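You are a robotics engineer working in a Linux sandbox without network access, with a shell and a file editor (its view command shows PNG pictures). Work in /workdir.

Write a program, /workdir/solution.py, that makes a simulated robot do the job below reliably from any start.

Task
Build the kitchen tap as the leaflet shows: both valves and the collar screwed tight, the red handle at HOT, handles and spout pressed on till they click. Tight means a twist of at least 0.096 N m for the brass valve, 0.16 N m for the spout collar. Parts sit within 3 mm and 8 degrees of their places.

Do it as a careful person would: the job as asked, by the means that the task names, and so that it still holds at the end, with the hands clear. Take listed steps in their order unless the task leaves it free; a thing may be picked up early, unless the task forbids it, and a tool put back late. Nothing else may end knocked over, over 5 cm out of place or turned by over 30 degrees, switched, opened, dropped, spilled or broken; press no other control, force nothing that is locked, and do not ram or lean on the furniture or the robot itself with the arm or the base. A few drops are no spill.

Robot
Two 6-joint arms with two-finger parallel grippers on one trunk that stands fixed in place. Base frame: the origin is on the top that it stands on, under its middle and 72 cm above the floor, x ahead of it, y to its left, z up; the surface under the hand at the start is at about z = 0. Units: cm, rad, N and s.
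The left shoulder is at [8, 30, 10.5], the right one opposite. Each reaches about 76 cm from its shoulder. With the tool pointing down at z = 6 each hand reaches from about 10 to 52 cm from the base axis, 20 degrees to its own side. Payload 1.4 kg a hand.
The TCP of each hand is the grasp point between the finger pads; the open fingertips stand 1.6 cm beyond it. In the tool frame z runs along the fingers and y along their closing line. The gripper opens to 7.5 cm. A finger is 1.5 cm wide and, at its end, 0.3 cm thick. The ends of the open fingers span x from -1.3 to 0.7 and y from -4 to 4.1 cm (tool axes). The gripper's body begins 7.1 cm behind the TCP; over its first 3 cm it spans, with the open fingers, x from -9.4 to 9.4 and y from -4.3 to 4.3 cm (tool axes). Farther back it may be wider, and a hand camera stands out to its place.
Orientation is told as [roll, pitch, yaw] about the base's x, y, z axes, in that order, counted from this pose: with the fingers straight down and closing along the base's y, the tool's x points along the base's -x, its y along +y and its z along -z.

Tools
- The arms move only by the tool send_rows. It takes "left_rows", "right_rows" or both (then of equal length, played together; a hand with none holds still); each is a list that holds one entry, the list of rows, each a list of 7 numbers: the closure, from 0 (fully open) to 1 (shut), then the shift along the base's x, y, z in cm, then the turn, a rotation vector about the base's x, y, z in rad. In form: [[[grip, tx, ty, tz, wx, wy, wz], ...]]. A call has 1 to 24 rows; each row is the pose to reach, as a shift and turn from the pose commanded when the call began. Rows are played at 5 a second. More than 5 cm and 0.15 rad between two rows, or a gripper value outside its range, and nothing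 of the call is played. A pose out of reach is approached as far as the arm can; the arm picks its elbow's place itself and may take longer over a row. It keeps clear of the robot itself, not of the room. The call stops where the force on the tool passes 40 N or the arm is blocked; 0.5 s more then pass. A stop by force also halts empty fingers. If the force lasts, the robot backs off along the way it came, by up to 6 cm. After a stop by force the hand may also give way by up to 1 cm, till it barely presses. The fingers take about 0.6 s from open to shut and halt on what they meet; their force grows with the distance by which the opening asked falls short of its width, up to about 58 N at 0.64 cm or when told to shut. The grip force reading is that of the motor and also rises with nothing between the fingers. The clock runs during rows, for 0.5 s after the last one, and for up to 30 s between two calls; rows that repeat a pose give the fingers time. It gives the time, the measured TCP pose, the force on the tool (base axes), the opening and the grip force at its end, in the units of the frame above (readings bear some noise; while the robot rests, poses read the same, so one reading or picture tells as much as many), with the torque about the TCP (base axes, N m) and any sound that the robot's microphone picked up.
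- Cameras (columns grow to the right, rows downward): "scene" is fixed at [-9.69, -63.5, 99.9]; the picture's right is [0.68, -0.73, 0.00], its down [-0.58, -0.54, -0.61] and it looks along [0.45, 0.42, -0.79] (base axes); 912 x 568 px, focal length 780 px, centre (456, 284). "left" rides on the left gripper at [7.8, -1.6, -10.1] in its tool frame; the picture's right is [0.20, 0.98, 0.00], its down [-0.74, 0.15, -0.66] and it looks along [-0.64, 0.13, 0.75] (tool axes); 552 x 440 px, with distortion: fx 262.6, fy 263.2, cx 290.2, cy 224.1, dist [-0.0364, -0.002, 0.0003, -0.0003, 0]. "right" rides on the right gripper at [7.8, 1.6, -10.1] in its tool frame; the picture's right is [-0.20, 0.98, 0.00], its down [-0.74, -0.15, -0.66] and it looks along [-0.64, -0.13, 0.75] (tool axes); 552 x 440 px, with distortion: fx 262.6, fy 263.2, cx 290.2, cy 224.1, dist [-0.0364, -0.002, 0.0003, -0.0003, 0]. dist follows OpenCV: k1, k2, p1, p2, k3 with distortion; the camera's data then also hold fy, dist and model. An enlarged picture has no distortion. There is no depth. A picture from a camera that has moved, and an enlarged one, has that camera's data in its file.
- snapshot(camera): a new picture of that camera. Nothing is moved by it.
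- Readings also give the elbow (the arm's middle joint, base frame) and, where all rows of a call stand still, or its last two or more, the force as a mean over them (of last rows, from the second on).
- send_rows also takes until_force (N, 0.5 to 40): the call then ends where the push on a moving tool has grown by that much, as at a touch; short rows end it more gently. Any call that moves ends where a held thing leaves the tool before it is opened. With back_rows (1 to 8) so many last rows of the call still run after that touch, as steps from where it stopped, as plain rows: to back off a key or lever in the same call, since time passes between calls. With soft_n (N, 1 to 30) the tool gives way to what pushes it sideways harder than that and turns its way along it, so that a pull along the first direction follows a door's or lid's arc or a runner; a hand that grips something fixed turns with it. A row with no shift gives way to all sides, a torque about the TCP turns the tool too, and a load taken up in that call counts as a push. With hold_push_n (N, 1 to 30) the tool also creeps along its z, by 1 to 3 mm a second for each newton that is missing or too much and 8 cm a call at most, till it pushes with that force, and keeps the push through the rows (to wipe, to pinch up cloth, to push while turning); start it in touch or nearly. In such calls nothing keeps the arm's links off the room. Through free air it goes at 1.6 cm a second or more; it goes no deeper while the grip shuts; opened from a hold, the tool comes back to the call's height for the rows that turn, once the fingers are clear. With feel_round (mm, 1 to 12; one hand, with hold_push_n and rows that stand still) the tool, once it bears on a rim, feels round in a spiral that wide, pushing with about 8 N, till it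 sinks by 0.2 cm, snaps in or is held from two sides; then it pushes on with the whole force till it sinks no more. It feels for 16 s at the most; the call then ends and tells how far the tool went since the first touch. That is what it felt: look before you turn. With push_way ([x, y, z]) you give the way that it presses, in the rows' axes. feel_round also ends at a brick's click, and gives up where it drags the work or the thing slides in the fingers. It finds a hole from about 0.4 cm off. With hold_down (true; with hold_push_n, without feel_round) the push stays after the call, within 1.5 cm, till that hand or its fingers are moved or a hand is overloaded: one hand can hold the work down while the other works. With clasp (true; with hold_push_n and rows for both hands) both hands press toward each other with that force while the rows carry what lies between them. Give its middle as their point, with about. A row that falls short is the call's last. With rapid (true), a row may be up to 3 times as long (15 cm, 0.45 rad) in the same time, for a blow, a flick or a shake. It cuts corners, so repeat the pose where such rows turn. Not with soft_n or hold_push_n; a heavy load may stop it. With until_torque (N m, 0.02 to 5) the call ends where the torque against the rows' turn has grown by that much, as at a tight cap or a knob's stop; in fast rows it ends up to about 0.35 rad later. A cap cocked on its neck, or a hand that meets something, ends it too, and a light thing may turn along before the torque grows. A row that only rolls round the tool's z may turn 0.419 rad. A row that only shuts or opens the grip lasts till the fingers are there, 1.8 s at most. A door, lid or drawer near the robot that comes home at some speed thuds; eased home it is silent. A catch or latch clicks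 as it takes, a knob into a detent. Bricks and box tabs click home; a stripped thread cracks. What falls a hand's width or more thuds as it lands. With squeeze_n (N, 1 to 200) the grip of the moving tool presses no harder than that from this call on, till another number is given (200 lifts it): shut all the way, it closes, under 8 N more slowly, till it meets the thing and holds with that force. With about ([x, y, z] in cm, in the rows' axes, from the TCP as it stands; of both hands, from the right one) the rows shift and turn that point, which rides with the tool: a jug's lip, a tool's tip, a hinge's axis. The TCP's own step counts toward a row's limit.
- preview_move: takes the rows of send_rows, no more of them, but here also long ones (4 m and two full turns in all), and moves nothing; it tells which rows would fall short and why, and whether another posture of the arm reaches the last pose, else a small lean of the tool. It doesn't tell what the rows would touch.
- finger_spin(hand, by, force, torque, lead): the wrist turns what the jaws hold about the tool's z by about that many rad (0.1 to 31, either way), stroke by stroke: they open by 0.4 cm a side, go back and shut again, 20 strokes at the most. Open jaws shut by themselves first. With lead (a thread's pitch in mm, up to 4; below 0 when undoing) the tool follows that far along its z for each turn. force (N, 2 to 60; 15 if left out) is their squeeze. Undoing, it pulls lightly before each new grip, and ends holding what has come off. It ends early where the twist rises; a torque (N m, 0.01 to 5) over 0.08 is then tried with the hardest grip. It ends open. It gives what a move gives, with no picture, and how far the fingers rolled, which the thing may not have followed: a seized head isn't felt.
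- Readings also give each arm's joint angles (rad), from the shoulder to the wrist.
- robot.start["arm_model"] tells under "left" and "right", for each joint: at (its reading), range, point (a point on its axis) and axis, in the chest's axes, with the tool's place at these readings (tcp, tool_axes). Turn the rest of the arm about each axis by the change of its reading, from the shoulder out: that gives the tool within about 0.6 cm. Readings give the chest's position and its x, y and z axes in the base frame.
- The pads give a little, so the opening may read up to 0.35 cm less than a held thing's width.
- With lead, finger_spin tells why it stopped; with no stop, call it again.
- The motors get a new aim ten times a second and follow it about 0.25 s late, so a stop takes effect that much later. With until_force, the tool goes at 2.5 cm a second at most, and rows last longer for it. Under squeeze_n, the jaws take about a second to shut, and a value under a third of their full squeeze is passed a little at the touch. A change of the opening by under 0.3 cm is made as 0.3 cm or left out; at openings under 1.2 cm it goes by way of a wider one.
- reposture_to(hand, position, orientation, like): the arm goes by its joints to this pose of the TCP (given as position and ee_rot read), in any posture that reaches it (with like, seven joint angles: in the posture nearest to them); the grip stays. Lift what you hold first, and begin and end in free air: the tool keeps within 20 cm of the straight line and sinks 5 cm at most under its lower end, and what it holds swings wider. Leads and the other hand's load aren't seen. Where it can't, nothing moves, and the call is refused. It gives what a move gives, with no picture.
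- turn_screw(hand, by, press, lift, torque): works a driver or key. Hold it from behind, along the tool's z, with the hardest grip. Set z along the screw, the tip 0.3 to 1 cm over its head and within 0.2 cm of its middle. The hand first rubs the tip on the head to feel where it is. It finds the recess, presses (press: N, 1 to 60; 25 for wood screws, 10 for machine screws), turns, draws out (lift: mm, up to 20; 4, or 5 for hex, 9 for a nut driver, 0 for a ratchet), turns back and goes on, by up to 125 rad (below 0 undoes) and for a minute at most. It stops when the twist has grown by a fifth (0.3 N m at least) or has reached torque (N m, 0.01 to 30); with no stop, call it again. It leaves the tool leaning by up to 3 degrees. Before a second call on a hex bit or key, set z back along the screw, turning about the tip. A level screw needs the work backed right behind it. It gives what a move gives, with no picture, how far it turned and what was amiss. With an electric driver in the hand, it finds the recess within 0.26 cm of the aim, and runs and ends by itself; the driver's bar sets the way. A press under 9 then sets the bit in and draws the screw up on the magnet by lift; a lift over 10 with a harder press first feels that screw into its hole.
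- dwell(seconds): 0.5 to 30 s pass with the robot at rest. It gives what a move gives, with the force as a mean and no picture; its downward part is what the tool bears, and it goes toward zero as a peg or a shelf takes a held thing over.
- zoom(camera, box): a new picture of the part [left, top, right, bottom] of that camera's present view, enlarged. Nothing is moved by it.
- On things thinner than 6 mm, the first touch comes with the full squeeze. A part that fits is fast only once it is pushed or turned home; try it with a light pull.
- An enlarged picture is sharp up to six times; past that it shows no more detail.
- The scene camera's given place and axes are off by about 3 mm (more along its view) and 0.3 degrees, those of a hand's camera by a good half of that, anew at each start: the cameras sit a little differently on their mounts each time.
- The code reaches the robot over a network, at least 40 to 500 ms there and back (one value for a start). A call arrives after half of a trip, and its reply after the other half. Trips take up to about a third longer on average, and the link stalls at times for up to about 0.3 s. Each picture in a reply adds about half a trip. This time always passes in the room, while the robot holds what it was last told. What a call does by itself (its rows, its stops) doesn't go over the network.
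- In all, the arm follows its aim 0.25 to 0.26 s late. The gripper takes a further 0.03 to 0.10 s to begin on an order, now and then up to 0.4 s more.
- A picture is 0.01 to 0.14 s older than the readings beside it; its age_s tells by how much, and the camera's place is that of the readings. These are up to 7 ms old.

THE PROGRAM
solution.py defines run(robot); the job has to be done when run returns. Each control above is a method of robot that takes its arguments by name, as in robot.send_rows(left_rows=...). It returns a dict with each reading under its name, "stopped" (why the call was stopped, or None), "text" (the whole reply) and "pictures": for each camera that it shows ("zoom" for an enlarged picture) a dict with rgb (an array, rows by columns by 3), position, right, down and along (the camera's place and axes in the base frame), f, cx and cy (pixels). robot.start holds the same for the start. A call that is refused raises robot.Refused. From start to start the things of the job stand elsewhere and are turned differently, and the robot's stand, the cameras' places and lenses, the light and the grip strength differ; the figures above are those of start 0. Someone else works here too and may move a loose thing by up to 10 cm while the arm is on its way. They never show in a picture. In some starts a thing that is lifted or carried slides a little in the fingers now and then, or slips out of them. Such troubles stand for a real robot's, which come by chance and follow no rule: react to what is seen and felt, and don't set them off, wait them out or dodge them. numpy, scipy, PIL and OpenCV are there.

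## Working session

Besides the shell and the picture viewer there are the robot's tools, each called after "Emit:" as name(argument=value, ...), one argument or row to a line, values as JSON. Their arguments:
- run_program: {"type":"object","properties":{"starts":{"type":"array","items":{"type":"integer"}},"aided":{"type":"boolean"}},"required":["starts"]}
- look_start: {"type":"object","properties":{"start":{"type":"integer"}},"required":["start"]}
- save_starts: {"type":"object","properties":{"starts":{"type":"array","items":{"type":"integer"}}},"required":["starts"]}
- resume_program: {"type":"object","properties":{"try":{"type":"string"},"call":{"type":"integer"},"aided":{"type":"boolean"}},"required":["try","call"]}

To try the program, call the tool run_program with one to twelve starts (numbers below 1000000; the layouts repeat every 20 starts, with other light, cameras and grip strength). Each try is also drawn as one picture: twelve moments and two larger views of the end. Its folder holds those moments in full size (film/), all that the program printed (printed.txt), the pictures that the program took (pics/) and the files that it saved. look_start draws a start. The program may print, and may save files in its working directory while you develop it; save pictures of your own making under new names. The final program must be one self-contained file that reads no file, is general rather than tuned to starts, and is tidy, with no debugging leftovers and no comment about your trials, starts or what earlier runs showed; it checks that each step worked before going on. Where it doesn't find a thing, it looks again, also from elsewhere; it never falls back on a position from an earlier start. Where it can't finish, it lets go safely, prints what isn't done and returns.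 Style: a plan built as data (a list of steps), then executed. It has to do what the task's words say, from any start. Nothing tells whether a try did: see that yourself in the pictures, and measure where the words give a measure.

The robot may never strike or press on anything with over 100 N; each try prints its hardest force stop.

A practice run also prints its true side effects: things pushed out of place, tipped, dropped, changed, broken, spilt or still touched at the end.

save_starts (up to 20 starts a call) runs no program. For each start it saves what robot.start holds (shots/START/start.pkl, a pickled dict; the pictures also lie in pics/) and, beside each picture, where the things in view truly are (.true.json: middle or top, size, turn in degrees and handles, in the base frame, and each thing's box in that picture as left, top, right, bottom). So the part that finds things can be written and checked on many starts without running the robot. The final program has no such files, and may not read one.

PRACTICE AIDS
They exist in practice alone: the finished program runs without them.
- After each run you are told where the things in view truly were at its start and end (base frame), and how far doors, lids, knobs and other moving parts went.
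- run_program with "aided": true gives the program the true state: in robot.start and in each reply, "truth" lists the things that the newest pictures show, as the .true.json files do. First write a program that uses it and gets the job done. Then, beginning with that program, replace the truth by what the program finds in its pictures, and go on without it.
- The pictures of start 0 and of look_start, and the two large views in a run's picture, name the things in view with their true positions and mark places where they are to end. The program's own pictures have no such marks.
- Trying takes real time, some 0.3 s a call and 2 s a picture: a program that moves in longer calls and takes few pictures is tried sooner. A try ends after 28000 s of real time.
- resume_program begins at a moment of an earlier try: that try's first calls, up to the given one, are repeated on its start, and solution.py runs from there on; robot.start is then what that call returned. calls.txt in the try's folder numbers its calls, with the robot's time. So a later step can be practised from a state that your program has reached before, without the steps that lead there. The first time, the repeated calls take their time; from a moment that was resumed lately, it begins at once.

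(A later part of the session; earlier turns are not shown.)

Emit:
run_program(
  starts=[5],
  aided=true,
)

```text
start 5: the program ran to its end; ended at 75 s after 67 calls; force stops 0; side effects: faucet valve2 is still touched; picture: runs/007_start5/film.png
truly, at the start (base frame, cm): valve shroud middle [24.0, -26.8, 2.1], turned -90.0 degrees; flow limiter middle [25.0, -13.0, 1.8], turned -90.0 degrees; spout bush middle [25.0, -5.5, 2.6], turned -90.0 degrees; brass valve middle [35.5, 13.0, 3.9], turned -90.0 degrees; red tap handle middle [42.5, 19.7, 2.7], turned -90.0 degrees; brass valve middle [42.8, 13.0, 3.9], turned -90.0 degrees; blue tap handle middle [38.3, 25.7, 2.7], turned -90.0 degrees; spout collar middle [25.0, 2.0, 2.3], turned -90.0 degrees; swan neck spout middle [33.2, -27.0, 3.4], turned -125.0 degrees; tap leaflet middle [58.6, -43.6, 13.3], turned -93.0 degrees; tap body middle [36.5, -4.0, 6.0], turned -90.0 degrees; tap kit board middle [32.5, -4.0, 1.4], turned -90.0 degrees; vice jaw middle [41.4, 64.0, 9.3], slid to -0.2 (shut -0.2, open 5.5); worktop end piece middle [72.0, 45.0, 19.4], turned 0.0 degrees; vice handle middle [29.3, 64.0, 5.7], turned to 0.0 degrees (shut 0.0, open 4900.0); orange t-shirt middle [7.7, -59.7, 4.4], its own corners (two of the hem, then the upper outer ends) [[-1.7, -60.5, 0.3], [8.7, -57.9, 0.2], [-0.4, -72.6, 1.2], [0.8, -53.8, 0.1]], the middle of its top edge [18.7, -62.9, 0.5], 12% lying open
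truly, at the end (base frame, cm): valve shroud middle [24.0, -26.8, 2.1], turned -90.0 degrees; flow limiter middle [25.0, -13.0, 1.8], turned -90.0 degrees; spout bush middle [25.0, -5.5, 2.6], turned -90.0 degrees; brass valve middle [35.5, 13.0, 3.9], turned -90.0 degrees; red tap handle middle [42.5, 19.7, 2.7], turned -90.0 degrees; brass valve middle [36.4, 4.5, 10.8], turned -93.0 degrees; blue tap handle middle [38.3, 25.7, 2.7], turned -90.0 degrees; spout collar middle [25.0, 2.0, 2.3], turned -90.0 degrees; swan neck spout middle [33.2, -27.0, 3.4], turned -125.0 degrees; tap body middle [36.5, -4.0, 6.0], turned -90.0 degrees; tap kit board middle [32.5, -4.0, 1.4], turned -90.0 degrees; tap leaflet middle [58.6, -43.6, 13.3], turned -93.0 degrees; orange t-shirt middle [7.7, -59.7, 4.4], its own corners (two of the hem, then the upper outer ends) [[-1.7, -60.5, 0.3], [8.7, -57.9, 0.2], [-0.4, -72.6, 1.2], [0.8, -53.8, 0.1]], the middle of its top edge [18.7, -62.9, 0.5], 12% lying open
truly, parts that move: vice jaw slides from -2 (shut) to 55 (open) mm: -2 at the start, -2 to -2 on the way, -2 at the end; vice handle turns from 0 (shut) to 4900 (open) degrees: 0 at the start, 0 to 0 on the way, 0 at the end
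[ -0.61   5.49   4.18   3.99  -3.01   2.18]]
   fit#10 [52] tap 0.64 d=[ 0.02  0.03 -0.04] rot=[ 0.05 -0.02  0.03]
part [37.    4.57  9.84] [ 0. -0.  1.] [([35.5, 13.0, 3.9], -90.0, 0), ([36.5, 4.6, 12.5], -87.0, 3)]
settle True 2 [36.97  4.52  9.85] [[ -3.57 -15.77  -2.02   0.1  -11.14  -8.19]
 [ -0.61   5.49   4.18   3.99  -1.46   2.18]]
   fit#11 [55] valve 0.44 d=[ 0.01 -0.   -0.02] rot=[-0.18 -0.73  6.07]
[56] lower 1 [36.86  4.41  9.63] pose [37.57  4.26 14.15] aim-read [-0.09  0.03  0.49] dq [ -2. -16.   5.  -3.  -6.   4.] F [ 2.9 -2.3  0.7] T [0.01 0.   0.  ] w 1.64
[57] lower 2 [37.02  4.45  9.44] pose [37.72  4.31 13.96] aim-read [-0.06  0.2   0.37] dq [ -2. -20.  14.  -7.   3.   3.] F [ 2.9 -2.9  0.3] T [ 0.03  0.   -0.02] w 1.64
[58] lower 3 [37.04  4.4   9.15] pose [37.73  4.24 13.68] aim-read [-0.15  0.17  0.35] dq [ -3. -21.  18.  -8.  -2.   2.] F [ 2.4 -2.2  0.6] T [0.01 0.07 0.02] w 1.64
[59] lower 4 [37.06  4.5   8.73] pose [37.75  4.35 13.25] aim-read [-0.09  0.15  0.48] dq [ -2. -17.   6.  -1.  -1.   0.] F [ 5.2 -4.5  1.7] T [ 0.04  0.   -0.04] w 1.64
   [60] send_rows: stopped in row 4 (left hand): the held thing left the tool; the commanded pose is now the measured one ['stopped in row 4 (left hand): the held thing left the tool; the commanded pose is now the measured one']
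[60] lower 5 [37.63  3.82  8.46] pose [38.23  3.77 13.  ] aim-read [0. 0. 0.] dq [0. 0. 0. 0. 0. 0.] F [-0.6  0.3 -0.3] T [-0.04 -0.04  0.03] w 0.0
[61] lower 6 [37.55  4.02  8.45] pose [38.13  3.97 12.99] aim-read [-0.61  0.5   0.14] dq [ 0. -7.  3. 28.  3.  4.] F [ 2.5 -2.3 -0.4] T [ 0.   -0.03 -0.01] w 0.0
[62] lower 7 [37.58  3.97  8.22] pose [38.16  3.92 12.76] aim-read [-0.61  0.52 -0.75] dq [ 0. 11. 10. 24.  3.  2.] F [ 1.1 -2.2  2.1] T [0.05 0.   0.01] w 0.0
[63] lower 8 [37.66  3.92  7.73] pose [38.24  3.87 12.27] aim-read [-0.69  0.57 -0.56] dq [ 0.  9.  6. 31.  2.  2.] F [-0.3 -1.2  0.4] T [ 0.01 -0.04  0.04] w 0.0
[64] lower 9 [37.68  3.89  7.68] pose [38.25  3.85 12.22] aim-read [-0.7   0.59 -0.81] dq [ 0. 10. 14. 25.  3.  0.] F [ 3.2 -2.4  3.6] T [ 0.06 -0.04  0.01] w 0.0
[65] lower 10 [37.68  3.89  7.65] pose [38.24  3.86 12.2 ] aim-read [-0.68  0.63 -1.09] dq [ 0. 14. 19. 21.  4. -4.] F [ 1.2 -1.2  4.3] T [ 0.01 -0.05 -0.01] w 0.0
   fit#12 [66] tap 0.61 d=[-0.07 -0.01 -0.1 ] rot=[0.3  0.16 0.21]
[37.79  3.94  7.69] [([35.5, 13.0, 3.9], -90.0, 0), ([36.4, 4.5, 10.8], -93.0, 0)]
   fit#13 [67] valve 0.60 d=[-0.77  0.44  0.52] rot=[ 1.74 -2.5   7.72]
```

```bash
cd /workdir && cat mk.sh && wc -l src/*.py dev/*.py body.py && cat src/10_geometry.py src/20_shapes.py
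```

```text
cd /workdir; cat src/*.py dev/hooks.py body.py > solution.py; python3 -m py_compile solution.py && date
  146 src/10_geometry.py
  146 src/20_shapes.py
  180 src/30_vision.py
  172 src/40_hand.py
   40 dev/ba.py
  134 dev/fit0.py
   38 dev/hooks.py
   41 dev/kin.py
   11 dev/mont.py
   25 dev/parts0.py
   20 dev/plot.py
   23 dev/rect.py
   34 dev/show.py
   23 dev/xl.py
   37 body.py
 1070 total
"""Builds the kitchen tap of the leaflet with two soft arms and their hand cameras.

The arms' readings are millimetres and degrees off, so every fine move is made against what the
hand camera sees: outline models of the tap body and of its parts are fitted to its pictures.
Lengths are in cm, angles in rad unless a name says otherwise. A pose is a 4 x 4 matrix.
"""
from dataclasses import dataclass, field

import cv2
import numpy as np
from numpy.linalg import inv, norm
from scipy.spatial.transform import Rotation


class Trouble(Exception):
    """Something did not go as it should."""


# ---------------------------------------------------------------- geometry

UP = np.array([0.0, 0.0, 1.0])
TOOL_DOWN = np.diag([-1.0, 1.0, -1.0])
DEG = np.pi / 180


def rot(vector):
    return cv2.Rodrigues(np.asarray(vector, float))[0]


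def rotvec(matrix):
    return Rotation.from_matrix(matrix[:3, :3]).as_rotvec()


def frame(axes=np.eye(3), place=(0, 0, 0)):
    pose = np.eye(4)
    pose[:3, :3], pose[:3, 3] = axes, place
    return pose


def carry(pose, points):
    return np.asarray(points, float) @ pose[:3, :3].T + pose[:3, 3]


def unit(v):
    v = np.asarray(v, float)
    return v / (norm(v, axis=-1, keepdims=True) + 1e-12)


def shifted(pose, shift):
    return frame(pose[:3, :3], pose[:3, 3] + shift)


def raised(pose, height):
    return shifted(pose, height * UP)


def turned(pose, vector, centre):
    turn = rot(vector)
    return frame(turn, centre - turn @ centre) @ pose


def upright(x, y, z, yaw=0.0):
    return frame(rot(yaw * UP), (x, y, z))


def yaw_of(pose):
    """The heading of a pose, taken from its y axis (for a hand: its closing line)."""
    return np.arctan2(-pose[0, 1], pose[1, 1])


def lean_of(pose):
    return np.arccos(np.clip(pose[2, 2], -1, 1))


def swing(a, b):
    """The shortest turn that takes direction a to direction b, as a rotation vector."""
    axis = np.cross(unit(a), unit(b))
    return unit(axis) * np.arctan2(norm(axis), unit(a) @ unit(b))


def wrap(angle, period=2 * np.pi):
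    return (angle + period / 2) % period - period / 2


def between(a, b, share):
    turn = rot(share * rotvec(b[:3, :3] @ a[:3, :3].T))
    return frame(turn @ a[:3, :3], a[:3, 3] + share * (b[:3, 3] - a[:3, 3]))


def tool_axes(yaw, tilt):
    """Fingers down, then leaning forward by tilt, the whole turned to yaw."""
    return rot(yaw * UP) @ rot([0, -tilt, 0]) @ TOOL_DOWN


def clean(axes):
    u, _, vt = np.linalg.svd(axes)
    return u @ vt


class Arm:
    """Kinematics of one arm."""

    def __init__(self, model, chest):
        used = [i for i, axis in enumerate(model["axis"]) if norm(axis) > 0.5]
        self.rest = np.array(model["at"])[used]
        self.limits = np.array(model["range"])[used]
        self.points = carry(chest, np.array(model["point"])[used])
        self.axes = unit(np.array(model["axis"])[used]) @ chest[:3, :3].T
        self.tool = chest @ frame(clean(np.array(model["tool_axes"]).T), model["tcp"])
        self.base = self.points[0, :2]

    def forward(self, joints):
        """The tool's pose and the Jacobian (shift above turn)."""
        link = np.eye(4)
        points, axes = [], []
        for point, axis, angle in zip(self.points, self.axes, joints - self.rest):
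            points.append(carry(link, point))
            axes.append(link[:3, :3] @ axis)
            link = link @ turned(np.eye(4), axis * angle, point)
        pose = link @ self.tool
        return pose, np.hstack([np.cross(axes, pose[:3, 3] - points), axes]).T

    def inverse(self, pose):
        """Joint angles for a pose, limits aside, or None."""
        joints = self.rest.copy()
        joints[0] += self.axes[0, 2] * self.bearing(pose[:3, 3])
        for _ in range(40):
            now, jacobian = self.forward(joints)
            error = np.r_[pose[:3, 3] - now[:3, 3], rotvec(pose[:3, :3] @ now[:3, :3].T)]
            if norm(error[:3]) < 1e-4 and norm(error[3:]) < 1e-5:
                return joints
            step = np.linalg.lstsq(jacobian, error, rcond=1e-6)[0]
            joints += step * min(1.0, 0.4 / np.abs(step).max())
        return None

    def margin(self, pose):
        """How far the joints stay from their ends at this pose; below zero it is out of reach."""
        joints = self.inverse(pose)
        if joints is None:
            return -1.0
        room = np.minimum(joints - self.limits[:, 0], self.limits[:, 1] - joints)
        room[2] = min(room[2], joints[2] - 0.45)  # keep the elbow from straightening
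        return room.min()

    def bearing(self, point):
        return np.arctan2(point[1] - self.base[1], point[0] - self.base[0])


# ---------------------------------------------------------------- shapes of the kit
# Every shape stands on its origin with its axis along z. The tap body's origin lies on the bench
# under its middle socket, with y towards HOT and the labels on the -x side.

BOARD = 1.2  # top of the kit board
SLAB, DECK, BOSS, NIPPLE = 5.0, 7.0, 9.4, 10.8  # heights on the tap body
SOCKETS = {"HOT": 8.5, "COLD": -8.5, "middle": 0.0}  # along the body's y
HEX_FLATS = 1.7


@dataclass
class Shape:
    """Edges to fit to pictures, and upright tubes (x, y, r in, r out, z0, z1) that block sight."""
    edges: list
    solids: list
    middle: tuple


def circle(z, r, side="all", x=0.0, y=0.0):
    def points(eye, step):
        angles = np.arange(0, 2 * np.pi, min(step / r, 0.3))
        out = np.c_[np.cos(angles), np.sin(angles), 0 * angles]
        at = np.array([x, y, z]) + r * out
        near = ((eye - at) * out).sum(1) > 0
        keep = {"all": near | True, "near": near, "far": ~near}[side]
        return at[keep], np.cross(UP, out)[keep]
    return points


def line(a, b, hidden_from=None):
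    a, b = np.array(a, float), np.array(b, float)

    def points(eye, step):
        n = max(2, int(norm(b - a) / step))
        if hidden_from is not None and (eye - a) @ hidden_from > 0:
            n = 0
        shares = (np.arange(n) + 0.5) / max(n, 1)
        return a + shares[:, None] * (b - a), np.tile(unit(b - a), (n, 1))
    return points


def tube(path, r):
    """The two outlines of a round tube along a path."""
    path = np.array(path, float)
    run = np.r_[0, np.cumsum(norm(np.diff(path, axis=0), axis=1))]

    def along(s):
        return np.stack([np.interp(s, run, path[:, k]) for k in range(3)], 1)

    def points(eye, step):
        n = max(2, int(run[-1] / step))
        s = (np.arange(n) + 0.5) / n * run[-1]
        at, way = along(s), unit(along(s + 0.3) - along(s - 0.3))
        sight = eye - at
        sight -= way * (sight * way).sum(1, keepdims=True)
        keep = norm(sight, axis=1) > 1.5 * r
        at, way, sight = at[keep], way[keep], sight[keep]
        front = (r / norm(sight, axis=1))[:, None]
        side = np.sqrt(1 - front ** 2) * np.cross(way, unit(sight))
        at = at + r * front * unit(sight)
        return np.vstack([at + r * side, at - r * side]), np.vstack([way, way])
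    return points


def wall(r, z0, z1, y=0.0):
    return tube([(0, y, z0), (0, y, z1)], r)


def tap_shape():
    edges = [line((5, -12.5, SLAB), (5, 12.5, SLAB), hidden_from=(1, 0, 0)),
             circle(NIPPLE, 1.39, "far"), circle(NIPPLE, 1.35), circle(NIPPLE - 0.1, 1.25),
             circle(BOSS, 1.875), wall(1.9, DECK + 0.1, BOSS - 0.1)]
    solids = [(0, 0, 1.2, 1.87, DECK, BOSS), (0, 0, 1.35, 1.5, BOSS, NIPPLE - 0.06)]
    solids += [(0, y, 0, 2.7, SLAB, DECK - 0.05) for y in np.linspace(-8.5, 8.5, 13)]
    for s in (1, -1):
        y = s * SOCKETS["HOT"]
        label = [(-5.03, y - 2, SLAB), (-3.53, y - 2, SLAB), (-3.53, y + 2, SLAB), (-5.03, y + 2, SLAB)]
        edges += [line(a, b) for a, b in zip(label, label[1:] + label[:1])]
        edges += [circle(BOSS, 1.965, y=y), circle(BOSS, 1.12, y=y), circle(BOSS - 0.12, 1.0, y=y),
                  wall(2.0, DECK + 0.1, BOSS - 0.1, y=y),
                  circle(DECK, 0.745, "near", y=s * 4.7), circle(DECK + 0.065, 0.745, "far", y=s * 4.7),
                  line((-6, s * 12.5, SLAB), (5, s * 12.5, SLAB), hidden_from=(0, s, 0))]
        solids.append((0, y, 1.12, 1.97, DECK, BOSS))
    return Shape(edges, solids, (0, 0, 8))


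def valve_shape():
    edges = [circle(2.22, 1.2), circle(2.02, 1.2, "near"), wall(0.395, 3.7, 5.4),
             circle(5.4, 0.395), circle(3.6, 0.395, "near")]
    corners = [(0.98 * np.cos(a), 0.98 * np.sin(a)) for a in np.arange(7) * np.pi / 3]
    for a, b in zip(corners, corners[1:]):
        edges += [line((*a, 3.6), (*b, 3.6)), line((*a, 2.22), (*b, 2.22)), line((*a, 2.22), (*a, 3.6))]
    solids = [(0, 0, 0, 0.9, 0, 2.02), (0, 0, 0, 1.2, 2.02, 2.22), (0, 0, 0, HEX_FLATS / 2, 2.22, 3.6),
              (0, 0, 0, 0.395, 3.6, 5.4)]
    return Shape(edges, solids, (0, 0, 3.2))


def ring_shape(r, height, face_out, face_in, bore):
    edges = [circle(height, face_out), circle(0.02, r, "near"), wall(r, 0.1, height - 0.1)]
    if bore:
        edges += [circle(height, face_in), circle(height - face_in + bore, bore)]
    return Shape(edges, [(0, 0, face_in, face_out - 0.02, 0, height)], (0, 0, height * 0.7))


def limiter_shape():
    shape = ring_shape(1.1, 1.2, 1.0, 0, 0)
    shape.edges.append(circle(1.1, 1.1, "near"))
    return shape


def handle_shape():
    edges = [circle(3.0, 1.8), circle(3.05, 1.09, "far"), circle(3.0, 1.1, "near"),
             circle(2.7, 1.95, "near"), wall(2.03, 0.5, 2.4)]
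    return Shape(edges, [(0, 0, 0, 1.75, 0, 3.0), (0, 0, 0, 1.92, 0, 2.65)], (0, 0, 2.2))


SPOUT_BEND = [(6.5 * np.cos(a) - 6.5, 0, 14.0 + 6.5 * np.sin(a)) for a in np.linspace(0, np.pi, 37)]
SPOUT_PATH = [(0, 0, 3.5)] + SPOUT_BEND + [(-13, 0, 13.0)]


def spout_shape():
    edges = [tube(SPOUT_PATH, 1.0), wall(0.89, 0.2, 2.9), circle(0, 0.77), circle(3.0, 1.2, "near"),
             circle(3.4, 1.2, "near"), tube([(-13, 0, 12.9), (-13, 0, 11.8)], 1.1)]
    edges += [circle(z, 0.9, "near") for z in (0.75, 0.95, 1.55, 1.75)]
    solids = [(0, 0, 0, 0.77, 0, 0.15), (0, 0, 0, 0.89, 0.15, 3.0), (0, 0, 0, 1.2, 3.0, 3.4), (0, 0, 0, 0.98, 3.4, 14)]
    return Shape(edges, solids, (0, 0, 5))


def finger_shape(width):
    """The outline of the open fingers in the tool's frame, as the hand camera sees it."""
    edges = []
    for s in (1, -1):
        y = s * width / 2
        edges += [line((0.7, y + s * 0.26, 1.5), (0.7, y + s * 0.62, -0.9)),
                  line((0.7, y + s * 0.68, -1.3), (0.7, y + s * 1.51, -3.5)),
                  line((0.5, y, 1.6), (-0.4, y, 1.6)), line((-0.66, y, 1.4), (-2.34, y, -0.5))]
    return Shape(edges, [], (0, 0, 0))


TAP = tap_shape()
SHAPES = {"valve": valve_shape(), "shroud": ring_shape(2.0, 1.8, 1.955, 1.41, 1.26),
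          "red handle": handle_shape(), "blue handle": handle_shape(), "limiter": limiter_shape(),
          "bush": ring_shape(1.15, 2.8, 1.115, 0.985, 0.945),
          "collar": ring_shape(1.9, 2.2, 1.867, 1.105, 0.955), "spout": spout_shape()}
```

```bash
cd /workdir && cat src/30_vision.py src/40_hand.py
```

```text
# ---------------------------------------------------------------- fitting shapes to pictures

def behind_solids(points, eye, solids, slack=0.02):
    """Which points a shape's tubes hide from the eye (all in the shape's frame)."""
    hidden = np.zeros(len(points), bool)
    ray = eye - points
    rise = np.where(np.abs(ray[:, 2]) < 1e-6, 1e-6, ray[:, 2])
    flat = ray[:, :2]
    for x, y, inner, outer, z0, z1 in solids:
        a, b = (z0 + slack - points[:, 2]) / rise, (z1 - slack - points[:, 2]) / rise
        first, last = np.clip(np.minimum(a, b), 0, 1), np.clip(np.maximum(a, b), 0, 1)
        start = points[:, :2] - (x, y)
        nearest = np.clip(-(start * flat).sum(1) / ((flat * flat).sum(1) + 1e-9), first, last)
        far0, far1, near = (norm(start + t[:, None] * flat, axis=1) for t in (first, last, nearest))
        hidden |= (last > first) & (near < outer - slack) & (np.maximum(far0, far1) > inner + slack)
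    return hidden


def behind_gripper(points, eye, width):
    """Which points the gripper hides from the eye (all in the tool's frame)."""
    blocks = [[(0, 0, 1, -4.6), (1, 0, 0, 1.6), (0, 1, 0, 8), (0, -1, 0, 8)]]  # a x + b y + c z <= d
    for s in (1, -1):
        blocks.append([(0, -s, 0, 0.06 - width / 2), (1, 0, 0, 0.8), (0, 0, 1, 1.72), (-1, 0, 1.0, 2.35),
                       (0, s, 0.3, width / 2 + 0.9)])
    hidden = np.zeros(len(points), bool)
    for block in np.array(blocks[0], float), np.array(blocks[1], float), np.array(blocks[2], float):
        room = block[:, 3] - points @ block[:, :3].T
        rate = (eye - points) @ block[:, :3].T
        rate[np.abs(rate) < 1e-9] = 1e-9
        first = np.where(rate < 0, room / rate, 0).max(1).clip(0)
        last = np.where(rate > 0, room / rate, 1).min(1).clip(max=1)
        hidden |= last > first
    return hidden


class View:
    """A picture without distortion, with the poses of its camera and of the hand that bore it."""

    def __init__(self, picture, camera, tool=None, width=None):
        self.rgb = picture["rgb"]
        self.image = cv2.GaussianBlur(self.rgb.astype(np.float32), (0, 0), 0.8)
        self.focal = picture["f"]
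        self.centre = np.array([picture["cx"], picture["cy"]]) - 0.5
        self.camera, self.tool, self.width = camera, tool, width
        self.maps = None

    @property
    def eye(self):
        return self.camera[:3, 3]

    def correct(self, change):
        self.camera, self.tool = change @ self.camera, change @ self.tool

    def pixels(self, points):
        seen = (points - self.eye) @ self.camera[:3, :3]
        return self.centre + self.focal * seen[..., :2] / np.maximum(seen[..., 2:], 0.01)

    def inside(self, pixels):
        return ((pixels > 3) & (pixels < np.array(self.rgb.shape[1::-1]) - 4)).all(-1)

    def shows(self, points, others=()):
        """Which points lie in the picture and are hidden neither by the gripper nor by other things."""
        free = self.inside(self.pixels(points))
        if self.width is not None:
            back = inv(self.tool)
            free &= ~behind_gripper(carry(back, points), carry(back, self.eye), self.width)
        for shape, pose in others:
            back = inv(pose)
            free &= ~behind_solids(carry(back, points), carry(back, self.eye), shape.solids, -0.03)
        return free

    def outline(self, shape, pose, others=(), spacing=5):
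        """The shape's visible edge points (its own frame), their pixels and the normals there."""
        eye = carry(inv(pose), self.eye)
        step = spacing * norm(eye - shape.middle) / self.focal
        points, ways = (np.vstack(part) for part in zip(*(edge(eye, step) for edge in shape.edges)))
        keep = ~behind_solids(points, eye, shape.solids) & self.shows(carry(pose, points), others)
        points, ways = points[keep], ways[keep]
        pixels = self.pixels(carry(pose, points))
        along = unit(self.pixels(carry(pose, points + 0.01 * ways)) - pixels)
        return points, pixels, along[:, ::-1] * (-1, 1)

    def edges_across(self, pixels, normals, reach):
        """Offsets and strengths of the picture's edges on short lines across the outline."""
        offsets = np.arange(-reach - 2, reach + 3.0)
        lines = pixels[:, None] + offsets[None, :, None] * normals[:, None]
        profile = 0
        for aside in (-2, 0, 2):
            grid = (lines + aside * (normals[:, ::-1] * (1, -1))[:, None]).astype(np.float32)
            profile = profile + cv2.remap(self.image, grid, None, cv2.INTER_LINEAR,
                                          borderMode=cv2.BORDER_REPLICATE) / 3
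        slope = norm(profile[:, 2:] - profile[:, :-2], axis=2) / 2
        before, here, after = slope[:, :-2], slope[:, 1:-1], slope[:, 2:]
        peak = (here > before) & (here >= after)
        nudge = 0.5 * (before - after) / np.minimum(before - 2 * here + after, -1e-6)
        return offsets[2:-2] + np.where(peak, nudge, 0), np.where(peak, here ** 2 / (here ** 2 + 25), 0)

    def edge_maps(self):
        """Eight maps that tell where the picture has an edge with a given normal."""
        if self.maps is None:
            gx, gy = cv2.Sobel(self.image, -1, 1, 0) / 8, cv2.Sobel(self.image, -1, 0, 1) / 8
            xx, xy, yy = (gx * gx).sum(2), (gx * gy).sum(2), (gy * gy).sum(2)
            self.maps = []
            for angle in np.arange(8) * np.pi / 8:
                c, s = np.cos(angle), np.sin(angle)
                across = c * c * xx + 2 * c * s * xy + s * s * yy
                strength = np.maximum(across - 3 * (xx + yy - across), 0).astype(np.float32)
                self.maps.append(cv2.GaussianBlur(strength / (strength + 25), (0, 0), self.focal / 330 + 0.3))
            self.maps = np.array(self.maps)
        return self.maps


def direction_bins(normals):
    return np.round(np.arctan2(normals[:, 1], normals[:, 0]) / (np.pi / 8)).astype(int) % 8


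def slide(view, shape, pose, others, reach, count):
    """The likeliest poses that sliding the outline across the picture by up to reach gives."""
    points, pixels, normals = view.outline(shape, pose, others)
    if len(points) < 12:
        return []
    depth = (carry(pose, points.mean(0)) - view.eye) @ view.camera[:3, 2]
    span = int(min(reach * view.focal / depth, 120)) + 1
    maps = np.pad(view.edge_maps(), ((0, 0), (span, span), (span, span)))
    votes = np.zeros((2 * span + 1, 2 * span + 1), np.float32)
    for (x, y), k in zip(np.round(pixels).astype(int), direction_bins(normals)):
        votes += maps[k, y:y + 2 * span + 1, x:x + 2 * span + 1]
    peaks = np.argwhere(votes == cv2.dilate(votes, np.ones((7, 7))))
    peaks = peaks[np.argsort(-votes[tuple(peaks.T)])][:count]
    return [shifted(pose, view.camera[:3, :2] @ (peak[::-1] - span) * depth / view.focal) for peak in peaks]


def refine(views, shape, pose, prior, others=(), widths=(5, 3.5, 2.5, 1.8, 1.3, 1.0, 0.8)):
    """Draws the outline onto the pictures' edges. Gives the pose and the share of it that has an edge."""
    guess, pivot, turn_spread, shift_spread = prior
    stiffness = np.diag(np.r_[np.ones(3) * turn_spread, np.ones(3) * shift_spread] ** -2.0)
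    support = np.zeros(1)
    for width in widths:
        lines = []
        for view in views:
            points, pixels, normals = view.outline(shape, pose, others)
            if len(points):
                lines.append((view, points, pixels, normals, *view.edges_across(pixels, normals, int(3 * width) + 3)))
        if sum(len(item[1]) for item in lines) < 12:
            return pose, 0.0
        for _ in range(5):
            change = pose @ inv(guess)
            centre = carry(change, pivot)
            matrix = stiffness.copy()
            pull = -stiffness @ np.r_[rotvec(change), centre - pivot]
            support = []
            for view, points, pixels, normals, offsets, strengths in lines:
                world = carry(pose, points)
                seen = (world - view.eye) @ view.camera[:3, :3]
                miss = offsets - ((view.pixels(world) - pixels) * normals).sum(1, keepdims=True)
                weights = strengths * np.exp(-0.5 * (miss / width) ** 2)
                total = weights.sum(1)
                miss = (weights * miss).sum(1) / (total + 1e-9)
                trust = total / (total + 0.15) / (2 * width) ** 2
                slope = np.c_[normals, -(normals * seen[:, :2]).sum(1) / seen[:, 2]] * view.focal / seen[:, 2:]
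                slope = slope @ view.camera[:3, :3].T
                rows = np.c_[np.cross(world - centre, slope), slope]
                matrix += rows.T @ (rows * trust[:, None])
                pull += rows.T @ (trust * miss)
                support.append(np.minimum(total, 1))
            step = np.linalg.solve(matrix, pull)
            pose = shifted(turned(pose, step[:3], centre), step[3:])
    return pose, float(np.concatenate(support).mean())


def fit(views, shape, guess, turn_spread, shift_spread, pivot=None, others=(), starts=None):
    """The pose near a guess at which a shape best fits the pictures, and its score (0 to 1)."""
    pivot = carry(guess, shape.middle) if pivot is None else pivot
    prior = guess, pivot, turn_spread, shift_spread
    tries = []
    for start in starts or [guess]:
        tries += [start] + slide(views[0], shape, start, others, 2.5 * np.max(shift_spread), 2)
    return max((refine(views, shape, start, prior, others) for start in tries), key=lambda found: found[1])


# ---------------------------------------------------------------- one hand

OPEN = 7.5  # widest opening
TIP = 1.6  # the fingertips stand this far beyond the TCP
WIDE, MEDIUM, CLOSE = (0, 0, 552, 440), (120, 10, 460, 282), (190, 100, 390, 260)  # parts of the picture
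FRICTION_BAND = np.array([0.004, 0.011, 0.011, 0.007, 0.004, 0.006])  # how far a joint trails its aim


class Hand:
    """Moves one arm by poses in the true frame; its camera keeps the readings' error known."""

    def __init__(self, robot, side):
        self.robot, self.side = robot, side
        start = robot.start
        self.arm = Arm(start["arm_model"][side], frame(clean(np.array(start["chest axes"]).T), start["chest position"]))
        self.note(start)
        self.read = frame(self.arm.tool[:3, :3], self.read[:3, 3])
        self.aim = self.read.copy()  # the pose last commanded
        self.mount = inv(self.read) @ self.camera_pose(start["pictures"][side])
        self.mount_error = np.zeros(3)
        self.twist, self.shift = np.eye(3), np.zeros(3)  # from read to true
        self.lead = np.array([-FRICTION_BAND, FRICTION_BAND])  # aim minus reading: going back, going forth
        self.closure, self.squeeze = 0.0, 200
        self.hold = None  # pose of the held part in the tool's frame

    # -- readings

    def note(self, reply):
        self.reply = reply
        angles = reply[self.side + "_ee_rot"]
        self.read = frame(Rotation.from_euler("xyz", angles).as_matrix() @ TOOL_DOWN, reply[self.side + "_position"])
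        self.force = np.array(reply[self.side + "_wrist_force"], float)
        self.torque = np.array(reply[self.side + "_torque"], float)
        self.width = reply[self.side + "_grip_width"]

    @property
    def pose(self):
        return frame(self.twist @ self.read[:3, :3], self.read[:3, 3] + self.shift)

    def as_read(self, pose):
        return frame(self.twist.T @ pose[:3, :3], pose[:3, 3] - self.shift)

    def correct(self, change, views=()):
        """Takes in that the hand is truly at change @ pose."""
        true = change @ self.pose
        self.twist, self.shift = clean(true[:3, :3] @ self.read[:3, :3].T), true[:3, 3] - self.read[:3, 3]
        for view in views:
            view.correct(change)

    def margin(self, pose):
        return self.arm.margin(self.as_read(pose))

    # -- pictures

    @staticmethod
    def camera_pose(picture):
        return frame(clean(np.array([picture["right"], picture["down"], picture["along"]]).T), picture["position"])

    def look(self, box=MEDIUM):
        picture = self.robot.zoom(camera=self.side, box=list(box))["pictures"]["zoom"]
        self.read = self.camera_pose(picture) @ inv(self.mount)
        return View(picture, self.pose @ shifted(self.mount, self.mount_error), self.pose, self.width)

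    def find_fingers(self):
        """Measures where the camera really sits, from the outline of the open fingers."""
        view = self.look((170, 120, 410, 312))
        view.width = None
        pose, score = fit([view], finger_shape(self.width), view.tool, 0.004, 0.25, pivot=view.eye)
        if score > 0.45:
            self.mount_error -= carry(inv(view.tool) @ pose, TIP * UP) - TIP * UP
        return score > 0.45

    # -- moves

    def send(self, aims, closures=None, **options):
        """Plays commanded poses as rows. Gives the reason if the robot stopped them."""
        closures = [self.closure] * len(aims) if closures is None else closures
        for first in range(0, len(aims), 24):
            batch = list(zip(aims, closures))[first:first + 24]
            rows = [[float(v) for v in (closure, *(aim[:3, 3] - self.aim[:3, 3]), *rotvec(aim[:3, :3] @ self.aim[:3, :3].T))]
                    for aim, closure in batch]
            self.note(self.robot.send_rows(**{self.side + "_rows": [rows]}, squeeze_n=self.squeeze, **options))
            self.aim, self.closure = batch[-1]
            if self.reply["stopped"]:
                self.aim = self.read.copy()
                return self.reply["stopped"]
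        return None

    def joints(self, pose):
        joints = self.arm.inverse(pose)
        if joints is None:
            raise Trouble(f"a pose is out of the {self.side} arm's reach")
        return joints

    def aims_along(self, goals, pace, turn_pace=0.12):
        """Commanded poses along straight lines through the goals, each joint led by its friction."""
        last = self.read
        joints = self.joints(last)
        lead = np.clip(self.joints(self.aim) - joints, self.lead[0], self.lead[1])
        aims, ways = [], np.zeros(6)
        for goal in map(self.as_read, goals):
            turn = norm(rotvec(goal[:3, :3] @ last[:3, :3].T))
            count = int(np.ceil(max(norm(goal[:3, 3] - last[:3, 3]) / pace, turn / turn_pace, 1e-6)))
            for share in np.arange(1, count + 1) / count:
                step = self.joints(between(last, goal, share)) - joints
                joints = joints + step
                ways = np.where(np.abs(step) > 1e-4, np.sign(step), 0)
                lead = np.where(ways > 0, self.lead[1], np.where(ways < 0, self.lead[0], lead))
                aims.append(self.arm.forward(joints + lead)[0])
            last = goal
        return self.spaced(aims), ways

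    def spaced(self, aims):
        """Adds rows where two commanded poses lie too far apart."""
        rows, last = [], self.aim
        for aim in aims:
            count = int(max(norm(aim[:3, 3] - last[:3, 3]) / 4.5, norm(rotvec(aim[:3, :3] @ last[:3, :3].T)) / 0.145)) + 1
            rows += [between(last, aim, share) for share in np.arange(1, count + 1) / count]
            last = aim
        return rows

    def learn(self, ways, rate):
        trail = self.joints(self.aim) - self.joints(self.read)
        for k, way in enumerate((-1, 1)):
            moved = (ways == way) & (np.abs(trail) < 0.05)
            self.lead[k, moved] += rate * (trail - self.lead[k])[moved]
        self.lead[1] = np.maximum(self.lead[1], self.lead[0])

    def glide(self, *goals, pace=2.5, width=None):
        """Goes through free air along straight lines."""
        aims, ways = self.aims_along(goals, pace)
        aims.append(aims[-1])
        closure = self.closure if width is None else 1 - width / OPEN
        stop = self.send(aims, [closure] * len(aims))
        if stop:
            raise Trouble(f"the {self.side} arm was stopped: {stop}")
        self.learn(ways, 0.5)

    def settle(self, goal, point=np.zeros(3), aside=0.035, high=0.1):
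        """Creeps in free air till the point (tool frame) is where the goal puts it."""
        goal = self.as_read(goal)
        wanted = self.joints(goal)
        for attempt in range(9):
            miss = carry(goal, point) - carry(self.read, point)
            askew = norm(rotvec(goal[:3, :3] @ self.read[:3, :3].T))
            if norm(miss[:2]) < aside and abs(miss[2]) < high and askew < 0.9 * DEG:
                return True
            now = self.joints(self.read)
            gap = wanted - now
            if abs(miss[2]) < high and askew < 0.8 * DEG:  # the wrist makes finer steps than shoulder and elbow
                pose, jacobian = self.arm.forward(now)
                rates = jacobian[:3] + np.cross(jacobian[3:].T, pose[:3, :3] @ point).T
                gap = np.zeros(6)
                gap[3:5] = np.linalg.lstsq(rates[:2, 3:5], miss[:2], rcond=0.05)[0]
            ways = np.where(np.abs(gap) > 0.0007, np.sign(gap), 0)
            aim = np.where(ways == 0, self.joints(self.aim), now + gap + np.where(ways > 0, self.lead[1], self.lead[0]))
            if self.send(self.spaced([self.arm.forward(aim)[0]] * 2)):
                raise Trouble(f"the {self.side} arm was stopped: {self.reply['stopped']}")
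            self.learn(ways, 1.0)
            stuck = np.abs(self.joints(self.read) - now) < 0.0004
            self.lead[0] -= 0.15 * FRICTION_BAND * (stuck & (ways < 0))
            self.lead[1] += 0.15 * FRICTION_BAND * (stuck & (ways > 0))
        return False

    def grip(self, squeeze):
        self.squeeze = squeeze
        self.send([self.aim] * 7, [1.0] * 7)

    def spread(self, width):
        self.send([self.aim] * 3, [1 - width / OPEN] * 3)
```

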